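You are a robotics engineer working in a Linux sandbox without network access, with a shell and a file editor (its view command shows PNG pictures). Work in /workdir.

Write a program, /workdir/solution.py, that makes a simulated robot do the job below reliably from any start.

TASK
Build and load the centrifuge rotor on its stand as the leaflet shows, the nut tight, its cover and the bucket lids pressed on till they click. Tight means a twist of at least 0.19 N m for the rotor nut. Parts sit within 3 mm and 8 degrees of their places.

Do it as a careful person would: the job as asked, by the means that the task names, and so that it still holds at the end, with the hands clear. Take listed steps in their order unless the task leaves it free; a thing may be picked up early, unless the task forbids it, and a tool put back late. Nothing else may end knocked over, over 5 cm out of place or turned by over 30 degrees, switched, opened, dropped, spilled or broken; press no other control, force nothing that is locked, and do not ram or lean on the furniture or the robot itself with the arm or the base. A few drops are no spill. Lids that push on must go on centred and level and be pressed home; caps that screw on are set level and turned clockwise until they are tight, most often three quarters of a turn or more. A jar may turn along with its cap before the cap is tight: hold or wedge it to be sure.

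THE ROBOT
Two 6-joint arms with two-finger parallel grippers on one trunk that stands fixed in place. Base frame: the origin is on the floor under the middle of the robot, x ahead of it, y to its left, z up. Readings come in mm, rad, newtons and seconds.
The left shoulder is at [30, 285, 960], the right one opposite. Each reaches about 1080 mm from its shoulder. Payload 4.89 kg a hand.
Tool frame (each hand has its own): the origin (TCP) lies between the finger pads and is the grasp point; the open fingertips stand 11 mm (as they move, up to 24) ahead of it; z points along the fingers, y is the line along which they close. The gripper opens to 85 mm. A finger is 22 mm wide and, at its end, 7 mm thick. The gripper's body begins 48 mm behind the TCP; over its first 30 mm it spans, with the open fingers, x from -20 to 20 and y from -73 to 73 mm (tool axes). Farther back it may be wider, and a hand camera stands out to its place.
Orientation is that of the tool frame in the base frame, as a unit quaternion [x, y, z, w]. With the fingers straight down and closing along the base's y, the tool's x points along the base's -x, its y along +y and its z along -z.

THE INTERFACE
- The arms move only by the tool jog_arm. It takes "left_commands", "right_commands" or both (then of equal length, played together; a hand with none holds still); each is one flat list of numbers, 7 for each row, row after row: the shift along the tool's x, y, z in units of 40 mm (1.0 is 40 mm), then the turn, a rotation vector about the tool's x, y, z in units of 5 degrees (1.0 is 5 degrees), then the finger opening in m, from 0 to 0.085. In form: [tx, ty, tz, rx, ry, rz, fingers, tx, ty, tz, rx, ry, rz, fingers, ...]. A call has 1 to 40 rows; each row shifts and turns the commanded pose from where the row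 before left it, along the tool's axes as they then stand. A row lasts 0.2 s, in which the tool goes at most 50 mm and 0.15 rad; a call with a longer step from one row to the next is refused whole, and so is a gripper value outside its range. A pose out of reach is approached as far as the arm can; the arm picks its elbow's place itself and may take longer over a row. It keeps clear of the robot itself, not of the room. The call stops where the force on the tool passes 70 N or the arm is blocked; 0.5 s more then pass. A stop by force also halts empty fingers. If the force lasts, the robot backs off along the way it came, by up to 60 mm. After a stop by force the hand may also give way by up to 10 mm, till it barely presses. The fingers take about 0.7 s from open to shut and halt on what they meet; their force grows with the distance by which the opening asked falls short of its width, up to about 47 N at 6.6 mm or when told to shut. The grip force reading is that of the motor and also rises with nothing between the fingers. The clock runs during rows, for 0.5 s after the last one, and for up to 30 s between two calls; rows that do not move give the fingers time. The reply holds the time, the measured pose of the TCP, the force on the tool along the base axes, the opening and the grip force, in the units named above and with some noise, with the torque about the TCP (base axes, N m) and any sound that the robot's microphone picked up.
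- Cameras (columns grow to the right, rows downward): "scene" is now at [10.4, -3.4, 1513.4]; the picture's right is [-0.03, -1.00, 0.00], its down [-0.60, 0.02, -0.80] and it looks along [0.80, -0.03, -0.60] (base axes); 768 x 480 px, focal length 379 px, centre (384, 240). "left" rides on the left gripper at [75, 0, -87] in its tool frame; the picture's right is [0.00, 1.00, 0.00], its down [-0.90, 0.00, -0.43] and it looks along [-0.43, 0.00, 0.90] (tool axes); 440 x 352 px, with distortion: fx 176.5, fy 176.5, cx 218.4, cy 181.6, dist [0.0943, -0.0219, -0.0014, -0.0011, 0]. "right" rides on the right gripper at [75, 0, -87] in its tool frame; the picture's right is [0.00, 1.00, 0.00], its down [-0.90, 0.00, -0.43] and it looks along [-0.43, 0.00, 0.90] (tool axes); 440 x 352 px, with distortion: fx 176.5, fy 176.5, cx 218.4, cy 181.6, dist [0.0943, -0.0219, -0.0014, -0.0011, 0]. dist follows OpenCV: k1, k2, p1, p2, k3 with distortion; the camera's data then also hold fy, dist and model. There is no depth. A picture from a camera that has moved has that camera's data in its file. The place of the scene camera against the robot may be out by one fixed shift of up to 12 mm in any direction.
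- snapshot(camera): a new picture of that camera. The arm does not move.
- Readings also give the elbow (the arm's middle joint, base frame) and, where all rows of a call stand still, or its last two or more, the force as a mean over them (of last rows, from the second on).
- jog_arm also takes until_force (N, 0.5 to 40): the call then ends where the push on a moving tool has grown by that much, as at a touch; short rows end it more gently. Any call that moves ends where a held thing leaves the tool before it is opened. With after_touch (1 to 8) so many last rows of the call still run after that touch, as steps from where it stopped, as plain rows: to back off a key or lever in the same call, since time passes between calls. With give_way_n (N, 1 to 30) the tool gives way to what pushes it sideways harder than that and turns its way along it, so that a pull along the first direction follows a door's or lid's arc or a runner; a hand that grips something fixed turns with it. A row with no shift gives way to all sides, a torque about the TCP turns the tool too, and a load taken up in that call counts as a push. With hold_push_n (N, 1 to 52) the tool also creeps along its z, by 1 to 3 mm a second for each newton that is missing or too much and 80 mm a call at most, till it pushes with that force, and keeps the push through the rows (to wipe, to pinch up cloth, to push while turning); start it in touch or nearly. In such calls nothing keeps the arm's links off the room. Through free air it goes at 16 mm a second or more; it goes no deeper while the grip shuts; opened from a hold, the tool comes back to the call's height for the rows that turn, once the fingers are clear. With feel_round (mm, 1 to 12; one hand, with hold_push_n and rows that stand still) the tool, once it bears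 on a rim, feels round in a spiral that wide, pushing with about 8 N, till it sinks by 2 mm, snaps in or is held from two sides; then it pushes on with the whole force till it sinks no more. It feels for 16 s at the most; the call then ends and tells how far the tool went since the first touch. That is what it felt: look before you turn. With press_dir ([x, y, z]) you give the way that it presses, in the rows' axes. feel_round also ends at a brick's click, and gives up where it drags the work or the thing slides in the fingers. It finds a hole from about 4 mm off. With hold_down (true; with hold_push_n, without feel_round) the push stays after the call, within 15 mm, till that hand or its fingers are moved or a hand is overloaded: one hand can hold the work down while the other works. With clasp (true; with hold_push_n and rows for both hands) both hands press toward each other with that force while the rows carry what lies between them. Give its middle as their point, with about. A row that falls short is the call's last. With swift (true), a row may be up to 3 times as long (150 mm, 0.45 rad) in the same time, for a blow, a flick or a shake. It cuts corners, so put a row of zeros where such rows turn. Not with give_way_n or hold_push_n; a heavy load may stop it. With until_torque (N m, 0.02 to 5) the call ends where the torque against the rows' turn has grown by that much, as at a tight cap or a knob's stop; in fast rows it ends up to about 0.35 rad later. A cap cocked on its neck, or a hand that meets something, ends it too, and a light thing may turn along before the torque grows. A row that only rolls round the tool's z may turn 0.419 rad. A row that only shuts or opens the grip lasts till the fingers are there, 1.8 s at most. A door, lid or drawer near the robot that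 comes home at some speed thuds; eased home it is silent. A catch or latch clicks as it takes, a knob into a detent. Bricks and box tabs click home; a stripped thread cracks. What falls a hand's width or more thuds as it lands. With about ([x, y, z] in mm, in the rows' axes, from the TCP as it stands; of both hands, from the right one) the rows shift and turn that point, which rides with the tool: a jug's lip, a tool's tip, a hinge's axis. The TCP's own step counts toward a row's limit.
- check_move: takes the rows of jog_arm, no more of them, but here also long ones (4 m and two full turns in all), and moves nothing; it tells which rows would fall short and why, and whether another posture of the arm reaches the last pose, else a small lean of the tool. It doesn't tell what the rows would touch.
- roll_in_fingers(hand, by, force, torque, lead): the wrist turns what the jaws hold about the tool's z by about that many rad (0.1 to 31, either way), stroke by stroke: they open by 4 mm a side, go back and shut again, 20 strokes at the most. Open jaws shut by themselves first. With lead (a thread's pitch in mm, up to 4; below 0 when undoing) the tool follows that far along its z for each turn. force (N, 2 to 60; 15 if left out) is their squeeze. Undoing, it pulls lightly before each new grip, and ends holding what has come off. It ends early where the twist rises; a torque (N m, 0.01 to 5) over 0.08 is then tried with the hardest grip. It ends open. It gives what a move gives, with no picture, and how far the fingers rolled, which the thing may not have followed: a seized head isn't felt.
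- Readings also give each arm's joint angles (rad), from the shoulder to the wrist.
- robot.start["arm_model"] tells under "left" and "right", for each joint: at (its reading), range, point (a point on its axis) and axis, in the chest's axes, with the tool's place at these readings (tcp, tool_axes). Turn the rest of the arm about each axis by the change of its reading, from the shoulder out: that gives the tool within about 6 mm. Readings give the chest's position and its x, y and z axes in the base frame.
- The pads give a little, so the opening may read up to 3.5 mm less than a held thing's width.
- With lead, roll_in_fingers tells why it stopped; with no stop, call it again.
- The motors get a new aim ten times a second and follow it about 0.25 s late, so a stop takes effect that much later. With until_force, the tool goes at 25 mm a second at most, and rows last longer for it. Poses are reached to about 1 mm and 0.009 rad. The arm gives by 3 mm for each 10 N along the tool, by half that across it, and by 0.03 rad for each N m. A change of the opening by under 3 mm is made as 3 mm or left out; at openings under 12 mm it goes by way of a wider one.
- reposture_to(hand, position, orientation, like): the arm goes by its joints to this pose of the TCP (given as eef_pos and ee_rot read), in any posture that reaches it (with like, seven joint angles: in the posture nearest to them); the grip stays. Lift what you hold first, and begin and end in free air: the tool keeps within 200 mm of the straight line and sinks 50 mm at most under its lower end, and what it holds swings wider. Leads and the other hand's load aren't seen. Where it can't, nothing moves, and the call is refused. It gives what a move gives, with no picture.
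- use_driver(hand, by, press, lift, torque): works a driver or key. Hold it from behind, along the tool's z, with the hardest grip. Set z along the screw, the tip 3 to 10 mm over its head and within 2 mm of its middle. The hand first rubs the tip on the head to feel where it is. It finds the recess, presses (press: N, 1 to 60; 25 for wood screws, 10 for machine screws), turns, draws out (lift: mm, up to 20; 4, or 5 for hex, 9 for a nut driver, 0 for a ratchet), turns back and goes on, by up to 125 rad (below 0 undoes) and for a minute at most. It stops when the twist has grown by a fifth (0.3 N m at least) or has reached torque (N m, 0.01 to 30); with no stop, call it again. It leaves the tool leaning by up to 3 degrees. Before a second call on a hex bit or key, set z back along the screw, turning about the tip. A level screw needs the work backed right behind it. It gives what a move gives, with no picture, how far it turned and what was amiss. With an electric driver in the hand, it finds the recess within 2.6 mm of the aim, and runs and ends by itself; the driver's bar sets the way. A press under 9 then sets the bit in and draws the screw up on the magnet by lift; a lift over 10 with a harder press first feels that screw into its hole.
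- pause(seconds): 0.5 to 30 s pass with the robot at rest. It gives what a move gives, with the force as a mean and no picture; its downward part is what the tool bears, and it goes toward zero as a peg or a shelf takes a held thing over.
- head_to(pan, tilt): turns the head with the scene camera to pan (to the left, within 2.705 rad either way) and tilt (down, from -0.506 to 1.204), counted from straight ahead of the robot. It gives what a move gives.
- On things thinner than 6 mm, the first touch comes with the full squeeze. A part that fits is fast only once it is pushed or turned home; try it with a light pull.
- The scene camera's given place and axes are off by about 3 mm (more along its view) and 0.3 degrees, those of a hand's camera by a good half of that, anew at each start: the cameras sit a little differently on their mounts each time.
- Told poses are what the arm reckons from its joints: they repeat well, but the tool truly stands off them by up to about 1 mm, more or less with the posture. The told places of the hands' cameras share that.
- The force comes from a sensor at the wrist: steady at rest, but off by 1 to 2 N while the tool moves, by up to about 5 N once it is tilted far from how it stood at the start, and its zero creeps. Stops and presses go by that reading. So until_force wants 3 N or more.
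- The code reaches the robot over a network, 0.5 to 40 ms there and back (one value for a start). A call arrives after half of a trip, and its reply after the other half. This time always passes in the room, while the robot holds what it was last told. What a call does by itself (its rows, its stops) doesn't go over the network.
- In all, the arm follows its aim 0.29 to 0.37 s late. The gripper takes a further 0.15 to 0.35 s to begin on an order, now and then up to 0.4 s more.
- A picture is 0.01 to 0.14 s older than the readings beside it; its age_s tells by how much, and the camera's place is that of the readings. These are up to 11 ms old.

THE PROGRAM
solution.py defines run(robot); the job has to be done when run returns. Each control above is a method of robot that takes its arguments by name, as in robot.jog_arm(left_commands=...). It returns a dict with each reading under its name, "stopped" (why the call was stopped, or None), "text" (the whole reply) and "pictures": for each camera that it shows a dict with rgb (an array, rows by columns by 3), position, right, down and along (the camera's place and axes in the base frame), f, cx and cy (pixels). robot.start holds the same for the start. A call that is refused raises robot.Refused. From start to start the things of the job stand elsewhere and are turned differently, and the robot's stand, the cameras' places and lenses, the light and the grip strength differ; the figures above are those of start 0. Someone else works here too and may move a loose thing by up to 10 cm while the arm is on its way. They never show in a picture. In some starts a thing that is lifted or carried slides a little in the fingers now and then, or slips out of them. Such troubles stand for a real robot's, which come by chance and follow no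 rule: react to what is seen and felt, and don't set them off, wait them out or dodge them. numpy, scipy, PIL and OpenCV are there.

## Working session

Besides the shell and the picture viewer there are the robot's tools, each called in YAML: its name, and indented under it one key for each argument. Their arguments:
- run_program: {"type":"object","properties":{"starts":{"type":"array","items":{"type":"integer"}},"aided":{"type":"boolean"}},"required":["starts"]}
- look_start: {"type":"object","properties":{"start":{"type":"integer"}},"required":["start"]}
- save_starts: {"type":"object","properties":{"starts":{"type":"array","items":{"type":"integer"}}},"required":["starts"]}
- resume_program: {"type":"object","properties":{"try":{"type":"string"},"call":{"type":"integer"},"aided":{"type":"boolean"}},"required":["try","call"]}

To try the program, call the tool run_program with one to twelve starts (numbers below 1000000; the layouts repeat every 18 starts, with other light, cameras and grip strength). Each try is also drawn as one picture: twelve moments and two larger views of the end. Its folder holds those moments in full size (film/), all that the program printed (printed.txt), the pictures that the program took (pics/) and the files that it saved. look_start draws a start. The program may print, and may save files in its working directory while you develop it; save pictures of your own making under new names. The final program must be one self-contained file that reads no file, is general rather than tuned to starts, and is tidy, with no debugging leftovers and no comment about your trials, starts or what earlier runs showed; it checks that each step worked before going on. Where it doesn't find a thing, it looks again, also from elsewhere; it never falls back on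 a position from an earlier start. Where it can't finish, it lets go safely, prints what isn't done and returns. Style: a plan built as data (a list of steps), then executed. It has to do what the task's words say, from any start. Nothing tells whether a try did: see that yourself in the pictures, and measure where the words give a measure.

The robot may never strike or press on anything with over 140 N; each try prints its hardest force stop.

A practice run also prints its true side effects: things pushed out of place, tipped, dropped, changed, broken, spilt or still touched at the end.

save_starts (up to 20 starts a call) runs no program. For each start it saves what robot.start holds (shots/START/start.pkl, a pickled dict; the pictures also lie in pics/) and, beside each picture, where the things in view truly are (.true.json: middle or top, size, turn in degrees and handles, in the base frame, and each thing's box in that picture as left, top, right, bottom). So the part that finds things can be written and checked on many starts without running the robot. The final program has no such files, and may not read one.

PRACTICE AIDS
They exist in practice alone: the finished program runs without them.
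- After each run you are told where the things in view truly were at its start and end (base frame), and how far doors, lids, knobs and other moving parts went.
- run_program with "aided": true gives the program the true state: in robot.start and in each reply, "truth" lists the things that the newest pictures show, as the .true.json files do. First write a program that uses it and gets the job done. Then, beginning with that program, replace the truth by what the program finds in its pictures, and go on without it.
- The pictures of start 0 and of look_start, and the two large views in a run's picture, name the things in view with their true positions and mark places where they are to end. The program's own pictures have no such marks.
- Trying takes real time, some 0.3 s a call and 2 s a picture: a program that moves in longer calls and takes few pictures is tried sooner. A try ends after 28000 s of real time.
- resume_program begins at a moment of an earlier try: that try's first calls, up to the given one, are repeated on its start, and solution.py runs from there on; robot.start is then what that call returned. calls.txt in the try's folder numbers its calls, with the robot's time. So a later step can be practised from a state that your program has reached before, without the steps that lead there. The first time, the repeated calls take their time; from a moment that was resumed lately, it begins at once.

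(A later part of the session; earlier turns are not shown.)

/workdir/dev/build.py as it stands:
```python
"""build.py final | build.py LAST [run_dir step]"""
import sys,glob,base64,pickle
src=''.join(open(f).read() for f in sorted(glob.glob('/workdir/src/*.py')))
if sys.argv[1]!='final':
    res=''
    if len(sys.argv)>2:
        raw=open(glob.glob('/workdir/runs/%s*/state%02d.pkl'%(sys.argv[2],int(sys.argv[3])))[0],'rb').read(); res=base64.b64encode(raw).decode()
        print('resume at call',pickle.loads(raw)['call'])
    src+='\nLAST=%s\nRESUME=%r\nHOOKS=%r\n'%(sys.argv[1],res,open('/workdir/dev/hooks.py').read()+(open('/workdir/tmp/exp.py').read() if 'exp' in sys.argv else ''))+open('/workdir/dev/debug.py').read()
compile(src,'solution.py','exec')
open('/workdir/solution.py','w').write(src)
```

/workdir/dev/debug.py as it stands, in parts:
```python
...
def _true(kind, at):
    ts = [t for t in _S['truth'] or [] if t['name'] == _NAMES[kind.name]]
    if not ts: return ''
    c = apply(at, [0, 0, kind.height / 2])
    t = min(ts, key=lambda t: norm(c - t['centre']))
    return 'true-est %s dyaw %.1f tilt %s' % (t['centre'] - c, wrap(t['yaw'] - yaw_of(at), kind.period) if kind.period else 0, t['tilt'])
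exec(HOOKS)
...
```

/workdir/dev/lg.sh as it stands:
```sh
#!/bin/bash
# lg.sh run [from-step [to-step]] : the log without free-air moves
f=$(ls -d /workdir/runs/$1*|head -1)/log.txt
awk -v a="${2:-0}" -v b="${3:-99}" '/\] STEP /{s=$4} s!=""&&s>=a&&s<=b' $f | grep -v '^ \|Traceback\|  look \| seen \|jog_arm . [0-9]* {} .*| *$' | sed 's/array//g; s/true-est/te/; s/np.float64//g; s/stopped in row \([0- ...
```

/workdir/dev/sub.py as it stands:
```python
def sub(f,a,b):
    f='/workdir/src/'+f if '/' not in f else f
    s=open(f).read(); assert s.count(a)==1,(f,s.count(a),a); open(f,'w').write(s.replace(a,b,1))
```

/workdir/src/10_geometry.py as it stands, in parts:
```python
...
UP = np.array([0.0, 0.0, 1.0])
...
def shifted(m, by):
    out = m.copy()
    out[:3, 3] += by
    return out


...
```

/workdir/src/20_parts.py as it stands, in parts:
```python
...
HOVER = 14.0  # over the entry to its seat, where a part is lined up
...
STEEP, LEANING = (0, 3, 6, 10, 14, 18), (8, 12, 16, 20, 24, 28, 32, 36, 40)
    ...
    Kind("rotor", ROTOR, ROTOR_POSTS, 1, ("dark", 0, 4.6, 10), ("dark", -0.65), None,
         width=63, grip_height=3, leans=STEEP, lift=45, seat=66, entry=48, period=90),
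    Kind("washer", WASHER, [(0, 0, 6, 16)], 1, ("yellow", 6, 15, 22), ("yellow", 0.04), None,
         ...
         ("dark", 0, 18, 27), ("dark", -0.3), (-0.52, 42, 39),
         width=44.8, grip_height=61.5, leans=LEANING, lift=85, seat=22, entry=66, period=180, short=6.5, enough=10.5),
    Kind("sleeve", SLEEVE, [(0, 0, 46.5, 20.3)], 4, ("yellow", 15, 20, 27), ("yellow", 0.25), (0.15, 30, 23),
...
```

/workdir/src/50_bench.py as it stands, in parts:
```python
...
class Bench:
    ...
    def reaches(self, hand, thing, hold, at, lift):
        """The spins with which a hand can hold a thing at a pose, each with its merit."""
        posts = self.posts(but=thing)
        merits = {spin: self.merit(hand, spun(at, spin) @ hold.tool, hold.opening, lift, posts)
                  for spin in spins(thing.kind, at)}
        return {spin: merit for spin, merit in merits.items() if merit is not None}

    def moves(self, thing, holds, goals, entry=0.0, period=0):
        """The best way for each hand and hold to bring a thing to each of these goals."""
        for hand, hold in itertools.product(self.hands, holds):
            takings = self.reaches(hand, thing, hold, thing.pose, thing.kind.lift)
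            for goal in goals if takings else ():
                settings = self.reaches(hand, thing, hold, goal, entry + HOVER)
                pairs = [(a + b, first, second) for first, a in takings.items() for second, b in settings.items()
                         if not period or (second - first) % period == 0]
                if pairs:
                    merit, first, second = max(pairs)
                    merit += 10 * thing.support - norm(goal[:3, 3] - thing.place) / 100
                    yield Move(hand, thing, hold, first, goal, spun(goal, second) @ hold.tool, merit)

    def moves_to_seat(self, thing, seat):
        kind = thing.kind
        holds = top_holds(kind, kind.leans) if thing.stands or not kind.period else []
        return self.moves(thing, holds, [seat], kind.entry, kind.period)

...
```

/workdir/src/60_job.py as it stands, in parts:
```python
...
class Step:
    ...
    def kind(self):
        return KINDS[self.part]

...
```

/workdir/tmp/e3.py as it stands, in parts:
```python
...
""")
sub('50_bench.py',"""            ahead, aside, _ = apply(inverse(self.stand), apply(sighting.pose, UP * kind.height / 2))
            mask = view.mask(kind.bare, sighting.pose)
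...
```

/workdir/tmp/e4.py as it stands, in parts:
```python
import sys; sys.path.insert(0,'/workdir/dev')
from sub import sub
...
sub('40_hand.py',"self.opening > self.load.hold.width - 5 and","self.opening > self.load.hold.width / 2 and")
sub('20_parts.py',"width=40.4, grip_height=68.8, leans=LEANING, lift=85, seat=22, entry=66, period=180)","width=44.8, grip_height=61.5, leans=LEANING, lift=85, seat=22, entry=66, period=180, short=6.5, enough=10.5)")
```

```bash
cat /tmp/bash_jobs.1000/79fb6a5a397a/stdout /tmp/bash_jobs.1000/79fb6a5a397a/stderr; ps aux --sort=-%cpu | head -5
```

```text
2 rL l0 h4> l0 h0(26) wL l3 h-60> l3 h-30(20) nL l0 h-30> l0 h-30(24) cL l3 h-39> l3 h-30(23) bR l42 h18>ASIDE[645. -59.] t90 l48 h90(14) bR l36 h11>ASIDE[ 606. -510.] t90 l54 h0(16) bR l36 h12>ASIDE[ 606. -510.] t90 l54 h0(15) bR l36 h8>ASIDE[ 606. -510.] t90 l54 h0(16) sL l16 h-43> l16 h-19(18) sL l20 h-34> l20 h-19(18) sR l8 h8> l8 h29(20) sR l8 h-3> l8 h29(18) tL l20 h-39> l20 h-19(18) tL l8 h
3 rL l0 h17> l0 h0(25) wL l0 h-23> l0 h-30(23) nL l0 h-32> l0 h-30(24) cL l3 h-33> l3 h-30(24) bR l42 h24>ASIDE[ 606. -300.] t90 l49 h0(16) bR l42 h11>ASIDE[ 722. -307.] t90 l48 h-45(14) bR l42 h12>ASIDE[ 722. -307.] t90 l48 h-45(15) bR l36 h-2>ASIDE[ 606. -510.] t90 l54 h0(16) sL l16 h-39> l16 h-19(19) sR l20 h15> l20 h49(16) sR l8 h6> l8 h29(21) sR l8 h-1> l8 h29(19) tL l20 h-24> l20 h-19(20) tL
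8 rL l0 h29> l0 h0(24) wL l0 h-26> l0 h-30(23) nL l0 h-35> l0 h-30(24) cL l3 h-38> l3 h-30(24) bL l42 h-31>ASIDE[606. 190.] t90 l48 h0(15) bR l30 h13>ASIDE[645. -94.] t90 l60 h90(13) bR l36 h9>ASIDE[ 652. -482.] t90 l54 h-45(15) bR l36 h2>ASIDE[ 652. -482.] t90 l54 h-45(16) sL l16 h-27> l16 h-19(19) sL l16 h-37> l16 h-19(18) sR l8 h3> l8 h29(20) sR l8 h9> l8 h29(19) tL l20 h26> l20 h-19(18) tL l8 
8.70 0.24 7.90 2.38 0.38 0.21 -0.88 -1.12 5.06 6.99 6.43 5.45 0.55 1.12 1.09 1.88 1.78 1.86 1.25 1.78 
8.79 -0.06 7.34 2.06 -0.74 -0.06 4.21 -1.04 0.67 10.06 2.14 -0.54 0.84 1.01 1.29 5.69 6.85 4.42 6.75 0.71 
0.47 -0.54 0.95 1.82 1.88 1.42 2.02 -1.01 0.27 7.58 1.87 -0.19 -0.20 0.14 5.40 6.63 6.40 6.98 6.58 0.67 
-0.04 1.39 1.21 1.61 2.05 1.53 1.54 -0.59 0.66 8.01 1.72 -0.39 0.32 0.32 -0.17 5.35 6.55 6.38 5.20 0.23 
-0.72 0.61 -0.07 1.23 0.95 1.77 1.58 8 [[13.5, 64.6], [-8.3, 61.5]]
12 [[14.7, 66.1], [-6.8, 61.5]]
20 [[16.6, 69.0], [-4.1, 61.5]]
28 [[16.9, 71.8], [-2.5, 61.5]]
36 [[15.5, 74.4], [-2.3, 61.5]]
USER       PID %CPU %MEM    VSZ   RSS TTY      STAT START   TIME COMMAND
root         1  0.2  0.3  65360 13412 ?        S<Ll 11:58   1:14 /process_api --firecracker-init --addr 0.0.0.0:2024 --max-ws-buffer-size 32768 --block-local-connections --log-vsock-port 5002 --control-vsock-port 5001 --listen-vsock-port 2024 --tcp-readiness-only --auth-required
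root      4770  0.2  0.0      0     0 ?        I    17:34   0:18 [kdamond.0]
root      5444  0.0  0.0      0     0 ?        I    17:49   0:01 [kworker/0:0-virtio_vsock]
```

```bash
cd /workdir && W=220 dev/lg.sh 024_start2 0 0; W=220 dev/lg.sh 024_start8 0 0;  W=220 dev/lg.sh 024_start8 6 6
```

```text
[25 73s] STEP 0 rotor None
[25 73s] choose left rotor at [691. 296. 916.] tilt 0: h6 l0 -> [821. 50. 966.] tilt 0 h0 l0 merit 35.2
[29 87s] jog_arm l 13 {'until_force': 8} [692.1 293.7 921.6] F [-0.4 -0.4 0.9] o 79.00 | 
[34 94s] grip [-0.86 0.2 0.56] tilt 0.3 sup 0.69 530 te [-1.28 -0.44 -0.27] dyaw -0.5 tilt 0
[36 99s] grip [-1.12 -0.05 6.59] tilt 0.4 sup 0.73 528 te [-1.01 -0.39 0.16] dyaw -0.2 tilt 0
[36 99s] sight [-0.51 -0.25 0.01] sup 0.89 rotor [] None
[38 105s] jog_arm l 27 {'until_force': 6} [ 819.4 50. 1015.1] F [ 0.4 0. -4.5] o 62.30 | touch@18
[40 109s] jog_arm l 13 {'until_force': 6} [ 820.1 49.6 1002.7] F [-0.5 0. -4.2] o 62.30 | touch@10
[41 110s] lowered True 8.70
[44 114s] sight [-0.58 -0.61 -0.14] sup 0.86 rotor [-0.0] ('rotor', ([ 0., 0., 66.]), 'te [ 0.03 0.52 -0.19] dyaw 0.0 tilt 0')
[44 114s] RESULT rotor None [([820.0, 50.0], [966.0, 998.0], -90.0, 0)]
[25 72s] STEP 0 rotor None
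[25 72s] choose left rotor at [700. 318. 915.] tilt 0: h29 l0 -> [821. 49. 966.] tilt 0 h-0 l0 merit 32.5
[29 86s] jog_arm l 13 {'until_force': 8} [700.7 318. 921.3] F [-0.3 -0.5 -0.3] o 79.20 | 
[33 92s] grip [-0.35 -0.28 10.64] tilt 0.7 sup 0.64 526 te [-1.3 -0.27 2.11] dyaw -0.4 tilt 0
[35 97s] grip [-0.7 -0.25 10.63] tilt 1.2 sup 0.67 527 te [-0.81 0.8 1.8 ] dyaw -0.4 tilt 0
[35 97s] sight [-0.81 -0.41 -0.1 ] sup 0.92 rotor [] None
[37 104s] jog_arm l 27 {'until_force': 6} [ 819.8 49.6 1007.1] F [ 1.7 0.2 -3.9] o 62.40 | touch@24
[39 106s] jog_arm l 8 {'until_force': 6} [ 820.9 48.8 1005.9] F [ 0. 1.4 -5.4] o 62.40 | touch@4
[40 107s] lowered True 8.79
[43 111s] sight [-0.8 -0.24 -0.51] sup 0.78 rotor [-1.1] ('rotor', ([ 0., 0., 66.]), 'te [-0.32 0.9 1. ] dyaw 0.1 tilt 0')
[43 111s] RESULT rotor None [([820.0, 50.0], [966.0, 998.0], -91.0, 0)]
[151 498s] STEP 6 bucket 3
[151 498s] choose right bucket at [ 936. -310. 939.] tilt 0: h8 l12 -> [819. -17. 922.] tilt 0 h8 l12 merit 27.4
[153 505s] studied loose [ 936. -310. 938.] 0 0.86 te [-2.11 1.07 1.13] dyaw -0.3 tilt 0
[153 505s] choose right bucket at [ 957. -230. 939.] tilt 0: h22 l16 -> [819. -17. 922.] tilt 0 h18 l16 merit 26.8
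[155 511s] studied loose [ 958. -229. 939.] 0 0.86 te [-1.86 1.01 0.43] dyaw 1.8 tilt 0
[155 511s] choose right bucket at [ 958. -229. 939.] tilt 0: h21 l16 -> [819. -17. 922.] tilt 0 h18 l16 merit 26.1
[159 525s] jog_arm r 9 {'until_force': 8} [ 956.8 -229.7 993.2] F [-0.3 -1.6 0. ] o 55.90 | 
[165 533s] grip [0.8 0.38 0.43] tilt 0.6 sup 0.97 156 te [-1.25 0.96 0.72] dyaw 1.8 tilt 0
[167 538s] grip [1.15 0.32 0.58] tilt 0.4 sup 0.78 153 te [-1.86 -0.1 0.86] dyaw 4.4 tilt 1
[167 538s] sight [ 0.55 0.49 -1.47] sup 0.77 rotor [-1.8] None
[169 547s] jog_arm r 36 {'until_force': 6} [ 820.1 -17.1 1018.3] F [-0.8 -3.1 0.8] o 40.50 | touch@35
[170 548s] lowered True 4.21
[173 551s] sight [ 0.74 0.69 -0.91] sup 0.78 rotor [1.4] ('bucket', ([ 1.35, -65.77, 22.15]), 'te [-2.21 -0.26 1.26] dyaw 3.8 tilt 0')
[173 551s] RESULT bucket 3 [([821.0, -16.0], [922.0, 1000.0], -88.0, 0)]
```

```bash
cd /workdir && cat > tmp/e5.py <<'EOF'
import sys; sys.path.insert(0,'/workdir/dev')
from sub import sub
sub('20_parts.py',"lift=45, seat=66, entry=48, period=90)","lift=45, seat=66, entry=48, period=90, enough=11)")
sub('20_parts.py',"grip_height=61.5, leans=LEANING, lift=85, seat=22, entry=66, period=180, short=6.5, enough=10.5)","grip_height=61.8, leans=LEANING, lift=85, seat=22, entry=66, period=180, short=6.5, enough=10.5)")
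sub('50_bench.py',"def moves(self, thing, holds, goals, entry=0.0, period=0):","def moves(self, thing, holds, goals, entry=0.0, period=0, short=0):")
sub('50_bench.py',"settings = self.reaches(hand, thing, hold, goal, entry + HOVER)","settings = self.reaches(hand, thing, hold, shifted(goal, UP * short), entry + HOVER - short)")
sub('50_bench.py',"[seat], kind.entry, kind.period)","[seat], kind.entry, kind.period, max(kind.short, 0))")
EOF
python3 tmp/e5.py; timeout 200 python3 tmp/plan.py 2 3 8 | cut -c90-260
```

```text
(23) bR l28 h69> l28 h10(11) bR l20 h18> l20 h49(13) bR l8 h30> l8 h29(19) bR l20 h-7> l20 h89(11) sL l16 h-43> l16 h-19(18) sL l20 h-34> l20 h-19(18) sR l8 h8> l8 h29(20)
0(24) bR l24 h-28> l24 h40(12) bL l24 h-36> l24 h-19(16) bR l8 h12> l8 h29(21) bR l12 h8> l12 h-50(11) sL l16 h-39> l16 h-19(19) sR l20 h15> l20 h49(16) sR l8 h6> l8 h29(2
0(24) bR l24 h79> l24 h20(12) bR l20 h53> l20 h49(12) bR l12 h28> l12 h29(17) bR l8 h-7> l8 h59(16) sL l16 h-27> l16 h-19(19) sL l16 h-37> l16 h-19(18) sR l8 h3> l8 h29(20
```

```bash
cd /workdir && python3 dev/build.py 8
```

```text
(no output)
```

run_program:
  starts: [2,3,8,6,12,14]
  aided: true

```text
start 2: the program ran to its end; ended at 568 s after 181 calls; force stops 0; side effects: none; picture: runs/026_start2/film.png
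truly, at the start (base frame, mm): centrifuge rotor middle [691.0, 295.0, 916.0], turned -85.0 degrees; clamp washer middle [755.0, 165.0, 903.0], turned -90.0 degrees; rotor bucket middle [928.0, -133.0, 939.0], turned -121.0 degrees; tube sleeve middle [827.0, -141.0, 923.0], turned -84.0 degrees; crude oil tube middle [862.0, 414.0, 956.0], turned -79.0 degrees; rotor bucket middle [854.0, -237.0, 939.0], turned -89.0 degrees; tube sleeve middle [766.0, -184.0, 923.0], turned -93.0 degrees; crude oil tube middle [872.0, 359.0, 956.0], turned -79.0 degrees; rotor bucket middle [977.0, -269.0, 939.0], turned -98.0 degrees; tube sleeve middle [706.0, -313.0, 923.0], turned -111.0 degrees; crude oil tube middle [883.0, 304.0, 956.0], turned -79.0 degrees; rotor bucket middle [860.0, -342.0, 939.0], turned -122.0 degrees; tube sleeve middle [728.0, -413.0, 923.0], turned -103.0 degrees; crude oil tube middle [893.0, 249.0, 956.0], turned -79.0 degrees; rotor nut middle [594.0, 56.0, 910.0], turned -110.0 degrees; nut cover middle [621.0, -84.0, 906.0], turned -89.0 degrees
truly, at the end (base frame, mm): centrifuge rotor middle [820.0, 50.0, 982.0], turned -89.0 degrees; clamp washer middle [820.0, 50.0, 1001.0], turned -69.0 degrees; rotor bucket middle [886.0, 51.0, 961.0], turned -180.0 degrees; tube sleeve middle [827.0, -141.0, 923.0], turned -84.0 degrees; crude oil tube middle [862.0, 414.0, 956.0], turned -79.0 degrees; rotor bucket middle [821.0, -16.0, 961.0], turned -89.0 degrees; tube sleeve middle [766.0, -184.0, 923.0], turned -93.0 degrees; crude oil tube middle [872.0, 359.0, 956.0], turned -79.0 degrees; rotor bucket middle [754.0, 48.0, 961.0], turned 0.0 degrees; crude oil tube middle [883.0, 304.0, 956.0], turned -79.0 degrees; rotor bucket middle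 [819.0, 116.0, 961.0], turned -89.0 degrees; crude oil tube middle [893.0, 249.0, 956.0], turned -79.0 degrees; rotor nut middle [820.0, 50.0, 1015.0], turned -108.0 degrees; nut cover middle [820.0, 50.0, 1025.0], turned -79.0 degrees; bucket lid middle [701.0, -78.0, 924.0], turned -96.0 degrees; bucket lid middle [697.0, -193.0, 924.0], turned -78.0 degrees
[181 568s] END

start 3: the program ran to its end; ended at 572 s after 183 calls; force stops 0; side effects: none; picture: runs/026_start3/film.png
truly, at the start (base frame, mm): centrifuge rotor middle [710.0, 344.0, 916.0], turned -73.0 degrees; clamp washer middle [686.0, 159.0, 903.0], turned -124.0 degrees; rotor bucket middle [858.0, -100.0, 939.0], turned -106.0 degrees; tube sleeve middle [760.0, -139.0, 923.0], turned -99.0 degrees; crude oil tube middle [864.0, 390.0, 956.0], turned -64.0 degrees; rotor bucket middle [962.0, -198.0, 939.0], turned -69.0 degrees; tube sleeve middle [773.0, -226.0, 923.0], turned -94.0 degrees; crude oil tube middle [888.0, 339.0, 956.0], turned -64.0 degrees; rotor bucket middle [858.0, -215.0, 939.0], turned -107.0 degrees; tube sleeve middle [841.0, -300.0, 923.0], turned -63.0 degrees; crude oil tube middle [913.0, 289.0, 956.0], turned -64.0 degrees; rotor bucket middle [951.0, -410.0, 939.0], turned -122.0 degrees; tube sleeve middle [721.0, -417.0, 923.0], turned -101.0 degrees; crude oil tube middle [937.0, 238.0, 957.0], turned -64.0 degrees; rotor nut middle [647.0, 67.0, 910.0], turned -72.0 degrees; nut cover middle [661.0, -24.0, 906.0], turned -83.0 degrees
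truly, at the end (base frame, mm): centrifuge rotor middle [820.0, 50.0, 982.0], turned -90.0 degrees; clamp washer middle [820.0, 50.0, 1001.0], turned -143.0 degrees; rotor bucket middle [886.0, 51.0, 961.0], turned -180.0 degrees; tube sleeve middle [760.0, -139.0, 923.0], turned -99.0 degrees; crude oil tube middle [864.0, 390.0, 956.0], turned -64.0 degrees; rotor bucket middle [754.0, 49.0, 961.0], turned 0.0 degrees; tube sleeve middle [773.0, -226.0, 923.0], turned -94.0 degrees; crude oil tube middle [888.0, 339.0, 956.0], turned -64.0 degrees; rotor bucket middle [820.0, 117.0, 961.0], turned -90.0 degrees; tube sleeve middle [841.0, -300.0, 923.0], turned -63.0 degrees; crude oil tube middle [913.0, 289.0, 956.0], turned -64.0 degrees; rotor bucket middle [820.0, -16.0, 961.0], turned -89.0 degrees; crude oil tube middle [937.0, 238.0, 957.0], turned -64.0 degrees; rotor nut middle [820.0, 50.0, 1015.0], turned -72.0 degrees; nut cover middle [820.0, 50.0, 1025.0], turned -73.0 degrees; bucket lid middle [659.0, -103.0, 924.0], turned -111.0 degrees
[183 572s] END

start 8: the program ran to its end; ended at 819 s after 257 calls; force stops 0; side effects: none; picture: runs/026_start8/film.png
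truly, at the start (base frame, mm): centrifuge rotor middle [700.0, 318.0, 916.0], turned -61.0 degrees; clamp washer middle [641.0, 122.0, 903.0], turned -76.0 degrees; rotor bucket middle [844.0, -120.0, 939.0], turned -121.0 degrees; tube sleeve middle [762.0, -99.0, 923.0], turned -97.0 degrees; crude oil tube middle [929.0, 379.0, 956.0], turned -113.0 degrees; rotor bucket middle [956.0, -228.0, 939.0], turned -87.0 degrees; tube sleeve middle [759.0, -207.0, 923.0], turned -97.0 degrees; crude oil tube middle [907.0, 328.0, 956.0], turned -113.0 degrees; rotor bucket middle [934.0, -309.0, 939.0], turned -91.0 degrees; tube sleeve middle [759.0, -316.0, 923.0], turned -76.0 degrees; crude oil tube middle [885.0, 276.0, 956.0], turned -113.0 degrees; rotor bucket middle [855.0, -397.0, 939.0], turned -67.0 degrees; tube sleeve middle [663.0, -369.0, 923.0], turned -61.0 degrees; crude oil tube middle [863.0, 225.0, 956.0], turned -113.0 degrees; rotor nut middle [605.0, 35.0, 910.0], turned -115.0 degrees; nut cover middle [635.0, -16.0, 906.0], turned -88.0 degrees
truly, at the end (base frame, mm): centrifuge rotor middle [820.0, 50.0, 982.0], turned -90.0 degrees; clamp washer middle [820.0, 50.0, 1001.0], turned -75.0 degrees; rotor bucket middle [820.0, 116.0, 961.0], turned -91.0 degrees; tube sleeve middle [762.0, -99.0, 923.0], turned -97.0 degrees; crude oil tube middle [929.0, 379.0, 956.0], turned -113.0 degrees; rotor bucket middle [820.0, -16.0, 961.0], turned -91.0 degrees; tube sleeve middle [759.0, -207.0, 923.0], turned -97.0 degrees; crude oil tube middle [907.0, 328.0, 956.0], turned -113.0 degrees; rotor bucket middle [754.0, 50.0, 961.0], turned 180.0 degrees; tube sleeve middle [759.0, -316.0, 923.0], turned -76.0 degrees; crude oil tube middle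 [885.0, 276.0, 956.0], turned -113.0 degrees; rotor bucket middle [886.0, 50.0, 961.0], turned 0.0 degrees; crude oil tube middle [863.0, 225.0, 956.0], turned -113.0 degrees; rotor nut middle [820.0, 50.0, 1015.0], turned -95.0 degrees; nut cover middle [820.0, 50.0, 1025.0], turned -78.0 degrees; bucket lid middle [695.0, -85.0, 924.0], turned -106.0 degrees
[170 545s] TROUBLE bucket for fork 2: it has slipped out of the fingers
[219 708s] TROUBLE bucket for fork 2: it has slipped out of the fingers
[257 819s] END

start 6: the program ran to its end; ended at 594 s after 190 calls; force stops 0; side effects: none; picture: runs/026_start6/film.png
truly, at the start (base frame, mm): centrifuge rotor middle [697.0, 346.0, 916.0], turned -101.0 degrees; clamp washer middle [670.0, 140.0, 903.0], turned -124.0 degrees; rotor bucket middle [865.0, -95.0, 939.0], turned -57.0 degrees; tube sleeve middle [712.0, -121.0, 923.0], turned -66.0 degrees; crude oil tube middle [932.0, 395.0, 956.0], turned -110.0 degrees; rotor bucket middle [859.0, -190.0, 939.0], turned -101.0 degrees; tube sleeve middle [780.0, -230.0, 923.0], turned -88.0 degrees; crude oil tube middle [913.0, 342.0, 956.0], turned -110.0 degrees; rotor bucket middle [868.0, -278.0, 939.0], turned -101.0 degrees; tube sleeve middle [773.0, -297.0, 923.0], turned -58.0 degrees; crude oil tube middle [895.0, 289.0, 956.0], turned -110.0 degrees; rotor bucket middle [982.0, -385.0, 939.0], turned -106.0 degrees; tube sleeve middle [749.0, -412.0, 923.0], turned -65.0 degrees; crude oil tube middle [876.0, 237.0, 956.0], turned -110.0 degrees; rotor nut middle [594.0, 44.0, 910.0], turned -106.0 degrees; nut cover middle [620.0, -18.0, 906.0], turned -89.0 degrees
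truly, at the end (base frame, mm): centrifuge rotor middle [820.0, 50.0, 982.0], turned -90.0 degrees; clamp washer middle [820.0, 50.0, 1001.0], turned -135.0 degrees; rotor bucket middle [886.0, 50.0, 961.0], turned -2.0 degrees; tube sleeve middle [712.0, -121.0, 923.0], turned -66.0 degrees; crude oil tube middle [932.0, 395.0, 956.0], turned -110.0 degrees; rotor bucket middle [820.0, 116.0, 961.0], turned -91.0 degrees; tube sleeve middle [780.0, -230.0, 923.0], turned -88.0 degrees; crude oil tube middle [913.0, 342.0, 956.0], turned -110.0 degrees; rotor bucket middle [819.0, -16.0, 961.0], turned -91.0 degrees; tube sleeve middle [773.0, -297.0, 923.0], turned -58.0 degrees; crude oil tube middle [895.0, 289.0, 956.0], turned -110.0 degrees; rotor bucket middle [754.0, 51.0, 961.0], turned -1.0 degrees; crude oil tube middle [876.0, 237.0, 956.0], turned -110.0 degrees; rotor nut middle [820.0, 50.0, 1015.0], turned -97.0 degrees; nut cover middle [820.0, 50.0, 1025.0], turned -79.0 degrees; bucket lid middle [637.0, -84.0, 924.0], turned -107.0 degrees
[151 502s] TROUBLE bucket for fork 3: it has slipped out of the fingers
[190 594s] END

start 12: the program ran to its end; ended at 569 s after 189 calls; force stops 0; side effects: none; picture: runs/026_start12/film.png
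truly, at the start (base frame, mm): centrifuge rotor middle [692.0, 266.0, 916.0], turned -66.0 degrees; clamp washer middle [684.0, 123.0, 903.0], turned -81.0 degrees; rotor bucket middle [862.0, -138.0, 939.0], turned -77.0 degrees; tube sleeve middle [695.0, -149.0, 923.0], turned -101.0 degrees; crude oil tube middle [870.0, 445.0, 956.0], turned -96.0 degrees; rotor bucket middle [953.0, -192.0, 939.0], turned -108.0 degrees; tube sleeve middle [769.0, -190.0, 923.0], turned -116.0 degrees; crude oil tube middle [864.0, 389.0, 956.0], turned -96.0 degrees; rotor bucket middle [932.0, -280.0, 939.0], turned -122.0 degrees; tube sleeve middle [850.0, -271.0, 923.0], turned -78.0 degrees; crude oil tube middle [858.0, 334.0, 956.0], turned -96.0 degrees; rotor bucket middle [911.0, -411.0, 939.0], turned -122.0 degrees; tube sleeve middle [819.0, -343.0, 923.0], turned -112.0 degrees; crude oil tube middle [852.0, 278.0, 956.0], turned -96.0 degrees; rotor nut middle [628.0, 48.0, 910.0], turned -60.0 degrees; nut cover middle [693.0, 34.0, 906.0], turned -70.0 degrees
truly, at the end (base frame, mm): centrifuge rotor middle [820.0, 50.0, 982.0], turned -93.0 degrees; clamp washer middle [820.0, 50.0, 1001.0], turned -85.0 degrees; rotor bucket middle [886.0, 47.0, 961.0], turned -3.0 degrees; tube sleeve middle [695.0, -149.0, 923.0], turned -101.0 degrees; crude oil tube middle [870.0, 445.0, 956.0], turned -96.0 degrees; rotor bucket middle [816.0, -16.0, 961.0], turned -93.0 degrees; tube sleeve middle [769.0, -190.0, 923.0], turned -116.0 degrees; crude oil tube middle [864.0, 389.0, 956.0], turned -96.0 degrees; rotor bucket middle [824.0, 116.0, 961.0], turned -93.0 degrees; tube sleeve middle [850.0, -271.0, 923.0], turned -78.0 degrees; crude oil tube middle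 [858.0, 334.0, 956.0], turned -96.0 degrees; rotor bucket middle [753.0, 54.0, 961.0], turned -4.0 degrees; tube sleeve middle [819.0, -343.0, 923.0], turned -112.0 degrees; crude oil tube middle [852.0, 278.0, 956.0], turned -96.0 degrees; rotor nut middle [820.0, 50.0, 1015.0], turned -58.0 degrees; nut cover middle [820.0, 50.0, 1025.0], turned -50.0 degrees
[189 569s] END

start 14: the program ran to its end; ended at 2461 s after 787 calls; force stops 0; side effects: none; picture: runs/026_start14/film.png
truly, at the start (base frame, mm): centrifuge rotor middle [672.0, 288.0, 916.0], turned -88.0 degrees; clamp washer middle [596.0, 62.0, 903.0], turned -90.0 degrees; rotor bucket middle [873.0, -113.0, 939.0], turned -57.0 degrees; tube sleeve middle [684.0, -73.0, 923.0], turned -84.0 degrees; crude oil tube middle [855.0, 396.0, 956.0], turned -69.0 degrees; rotor bucket middle [973.0, -183.0, 939.0], turned -126.0 degrees; tube sleeve middle [763.0, -87.0, 923.0], turned -100.0 degrees; crude oil tube middle [875.0, 343.0, 956.0], turned -69.0 degrees; rotor bucket middle [932.0, -266.0, 939.0], turned -80.0 degrees; tube sleeve middle [770.0, -305.0, 923.0], turned -89.0 degrees; crude oil tube middle [894.0, 291.0, 956.0], turned -69.0 degrees; rotor bucket middle [843.0, -262.0, 939.0], turned -111.0 degrees; tube sleeve middle [869.0, -402.0, 923.0], turned -111.0 degrees; crude oil tube middle [914.0, 238.0, 956.0], turned -69.0 degrees; rotor nut middle [731.0, 163.0, 910.0], turned -83.0 degrees; nut cover middle [648.0, -15.0, 906.0], turned -61.0 degrees
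truly, at the end (base frame, mm): centrifuge rotor middle [820.0, 50.0, 982.0], turned -90.0 degrees; clamp washer middle [816.0, -38.0, 909.0], turned 36.0 degrees; rotor bucket middle [873.0, -113.0, 939.0], turned -57.0 degrees; tube sleeve middle [684.0, -73.0, 923.0], turned -84.0 degrees; crude oil tube middle [855.0, 396.0, 956.0], turned -69.0 degrees; rotor bucket middle [973.0, -183.0, 939.0], turned -126.0 degrees; tube sleeve middle [785.0, -125.0, 923.0], turned -109.0 degrees; crude oil tube middle [875.0, 343.0, 956.0], turned -69.0 degrees; rotor bucket middle [932.0, -266.0, 939.0], turned -80.0 degrees; tube sleeve middle [770.0, -305.0, 923.0], turned -89.0 degrees; crude oil tube middle [894.0, 291.0, 956.0], turned -69.0 degrees; rotor bucket middle [845.0, -327.0, 939.0], turned -112.0 degrees; tube sleeve middle [869.0, -402.0, 923.0], turned -111.0 degrees; crude oil tube middle [914.0, 238.0, 956.0], turned -69.0 degrees; rotor nut middle [731.0, 163.0, 910.0], turned -83.0 degrees; nut cover middle [648.0, -15.0, 906.0], turned -61.0 degrees
[50 125s] TROUBLE washer: it has slipped out of the fingers
[223 542s] TROUBLE washer: none is found that the fingers can get at
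[251 640s] TROUBLE washer: the washer is not where it was
[279 737s] TROUBLE washer: the washer is not where it was
[327 905s] TROUBLE washer: none is found that the fingers can get at
[375 1069s] TROUBLE washer: none is found that the fingers can get at
[423 1235s] TROUBLE washer: none is found that the fingers can get at
[471 1398s] TROUBLE washer: none is found that the fingers can get at
[519 1561s] TROUBLE washer: none is found that the fingers can get at
[542 1642s] TROUBLE washer: the washer is not where it was
[585 1776s] TROUBLE washer: none is found that the fingers can get at
[633 1938s] TROUBLE washer: none is found that the fingers can get at
[681 2100s] TROUBLE washer: none is found that the fingers can get at
[704 2183s] TROUBLE washer: the washer is not where it was
[739 2298s] TROUBLE washer: the washer is not where it was
[787 2461s] TROUBLE washer: none is found that the fingers can get at
[787 2461s] FAILED 1 Trouble('the washer could not be fitted')
```

```bash
cd /workdir; for r in 026_start2 026_start3 026_start8 026_start6 026_start12; do echo == $r; grep -h "STEP\| grip \|TROUBLE\|left the tool\|lowered" runs/$r/log.txt | grep -v "none is found" | awk '/STEP/{s=$5; next} {print s, $0}' | sed 's/true-est/te/; s/F \[.*\] o/o/; s/; the commanded.*//' | awk '{ if ($4=="grip") { match($0,/\[[^]]*\] tilt/); split(substr($0,RSTART+1,RLENGTH-7),a," "); if (a[3]>2||a[3]<-2) print; else n++ } else if ($4=="lowered") l=l" "$6; else print } END {print n, "plain grips;", l}' | cut -c1-150; done; awk -F'[][ ]' '$2>=44 && $2<=130' runs/026_start14/log.txt | grep -v 'jog_arm . [0-9]* {} .*| *$\|  look ' | sed "s/array//g; s/('\(sleeve\|lid\|tube\|bucket\|cover\|nut\)', [^)]*),* *//g; s/ T \[[^]]*\]//; s/  */ /g" | grep -v "seen \[\]" | cut -c1-200 | head -40
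```

```text
== 026_start2
bucket [118 429s]  grip [ 1.74 -0.12  2.75] tilt 0.5 sup 0.91 169 te [-0.52 -0.72  0.14] dyaw -0.9 tilt 1
15 plain grips;  -1.14 0.28 7.59 2.05 6.61 7.63 7.51 6.53
== 026_start3
16 plain grips;  10.44 0.34 7.68 2.33 6.18 6.98 6.95 6.51
== 026_start8
bucket [170 545s]     jog_arm r 25 {} [ 856.3 -151.3 1100.5] o 11.20 | heard: thud stopped in row 11 (right hand): the held thing left the tool
bucket [170 545s] TROUBLE bucket for fork 2: it has slipped out of the fingers
bucket [219 708s]     jog_arm l 9 {} [ 676.4  222.  1010.6] o 32.80 | stopped in row 9 (left hand): the held thing left the tool
bucket [219 708s] TROUBLE bucket for fork 2: it has slipped out of the fingers
20 plain grips;  2.17 -0.01 7.35 1.58 6.14 5.62 8.31 7.52
== 026_start6
bucket [151 502s]     jog_arm r 9 {} [ 869.  -278.  1037.4] o 16.80 | stopped in row 5 (right hand): the held thing left the tool
bucket [151 502s] TROUBLE bucket for fork 3: it has slipped out of the fingers
16 plain grips;  -0.51 0.41 6.84 2.41 5.59 7.80 7.03 7.08
== 026_start12
16 plain grips;  -1.15 0.40 7.30 2.13 7.81 5.25 6.78 7.52
[45 116s] jog_arm l 8 {'until_force': 8} [596.1 61.5 923.7] F [ 0. -0.6 0.2] o 48.00 | 
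[49 121s] grip [-0.15 0.05 0.31] tilt 0.6 sup 0.97 36 true-est [-0.31 0.56 1.31] dyaw 0.0 tilt 0
[50 125s] jog_arm l 19 {} [ 821.1 51.5 1052.6] F [-0.1 -0.8 0. ] o 0.00 | stopped in row 18 (left hand): the held thing left the tool; the commanded pose is now the measured one
[50 125s] TROUBLE washer: it has slipped out of the fingers
[51 127s] pause l 0 {'seconds': 1} [ 821.1 51.5 1052.5] F [-0.5 -0.8 -0.1] o 0.00 | 
[53 130s] sight [-0.72 -1.13 -0.8 ] sup 0.00 rotor [-0.2] ('washer', ([ 0., 0., 98.]), 'true-est [ -4.08 -87.46 -90.98] dyaw 0.0 tilt 155')
[68 180s] seen [('washer', [816.7, -35.0], 0, 1.0, 3.3, '[-0.67 -2.97 6.19] dyaw 0.0 tilt 155'), ]
[68 180s] SURVEY [('l', [817.0, -35.0], 0, 1.0, 3.3)] missing False
[68 180s] choose None
[68 180s] choose ROOM right sleeve at [764. -86. 924.] tilt 0: h30 l0 -> [ 785. -124. 900.] tilt 0 h20 l0 merit 40.3
[72 200s] jog_arm r 10 {'until_force': 8} [764. -86. 954.8] F [0.5 0.3 0.7] o 57.40 | 
[77 206s] grip [ 0.43 0.15 -0.13] tilt 0.3 sup 0.85 124 true-est [-0.91 -1.15 0.81] dyaw 0.0 tilt 1
[79 211s] jog_arm r 11 {'until_force': 5} [ 785.7 -124.9 954.9] F [0. 0.3 0.6] o 40.30 | stopped in row 11 (right hand): the force on the tool changed by as much as was asked
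[81 215s] choose None
[81 215s] choose ROOM right sleeve at [ 785. -124. 923.] tilt 0: h20 l0 -> [ 785. -124. 900.] tilt 0 h20 l0 merit 41.6
[85 230s] jog_arm r 10 {'until_force': 8} [ 785.1 -125. 955. ] F [0. 0. 0.5] o 56.70 | 
[90 237s] grip [-0.5 0.27 0.15] tilt 0.3 sup 0.76 125 true-est [-1.07 -1.58 0.79] dyaw 0.0 tilt 0
[92 242s] jog_arm r 11 {'until_force': 5} [ 785.3 -123.7 955.3] F [ 0. -0.2 1.4] o 40.30 | stopped in row 10 (right hand): the force on the tool changed by as much as was asked
[94 245s] choose None
[94 245s] choose ROOM right sleeve at [ 785. -124. 923.] tilt 0: h20 l0 -> [ 785. -124. 900.] tilt 0 h20 l0 merit 41.5
[98 261s] jog_arm r 10 {'until_force': 8} [ 785.2 -123.7 955.7] F [ 0.2 -0.8 0. ] o 56.70 | 
[103 267s] grip [-0.31 0.19 -0.04] tilt 0.4 sup 0.69 126 true-est [-0.35 -1.3 0.9 ] dyaw 0.0 tilt 0
[105 272s] jog_arm r 11 {'until_force': 5} [ 785.7 -124.2 955.1] F [ 0.1 -0.2 0.8] o 40.30 | stopped in row 11 (right hand): the force on the tool changed by as much as was asked
[107 276s] choose None
[107 276s] choose ROOM right sleeve at [ 785. -124. 923.] tilt 0: h20 l0 -> [ 785. -124. 900.] tilt 0 h20 l0 merit 41.6
[111 290s] jog_arm r 10 {'until_force': 8} [ 785.7 -123.8 953.9] F [-0.2 -0.4 0. ] o 56.70 | 
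[116 296s] grip [0.2 0.27 0.28] tilt 0.0 sup 0.78 125 true-est [-0.7 -1.49 0.92] dyaw 0.0 tilt 0
[118 302s] jog_arm r 11 {'until_force': 5} [ 786.6 -124.7 955. ] F [-0.4 -0.1 0.7] o 40.30 | stopped in row 11 (right hand): the force on the tool changed by as much as was asked
[120 305s] choose None
[120 305s] choose ROOM right sleeve at [ 785. -124. 923.] tilt 0: h20 l0 -> [ 785. -124. 900.] tilt 0 h20 l0 merit 41.6
[124 319s] jog_arm r 10 {'until_force': 8} [ 786.2 -124. 955.8] F [0. 0. 0.] o 56.70 | 
[129 326s] grip [-0.86 0.04 -0.07] tilt 0.7 sup 0.81 126 true-est [-0.71 -1.06 0.77] dyaw 0.0 tilt 0
```

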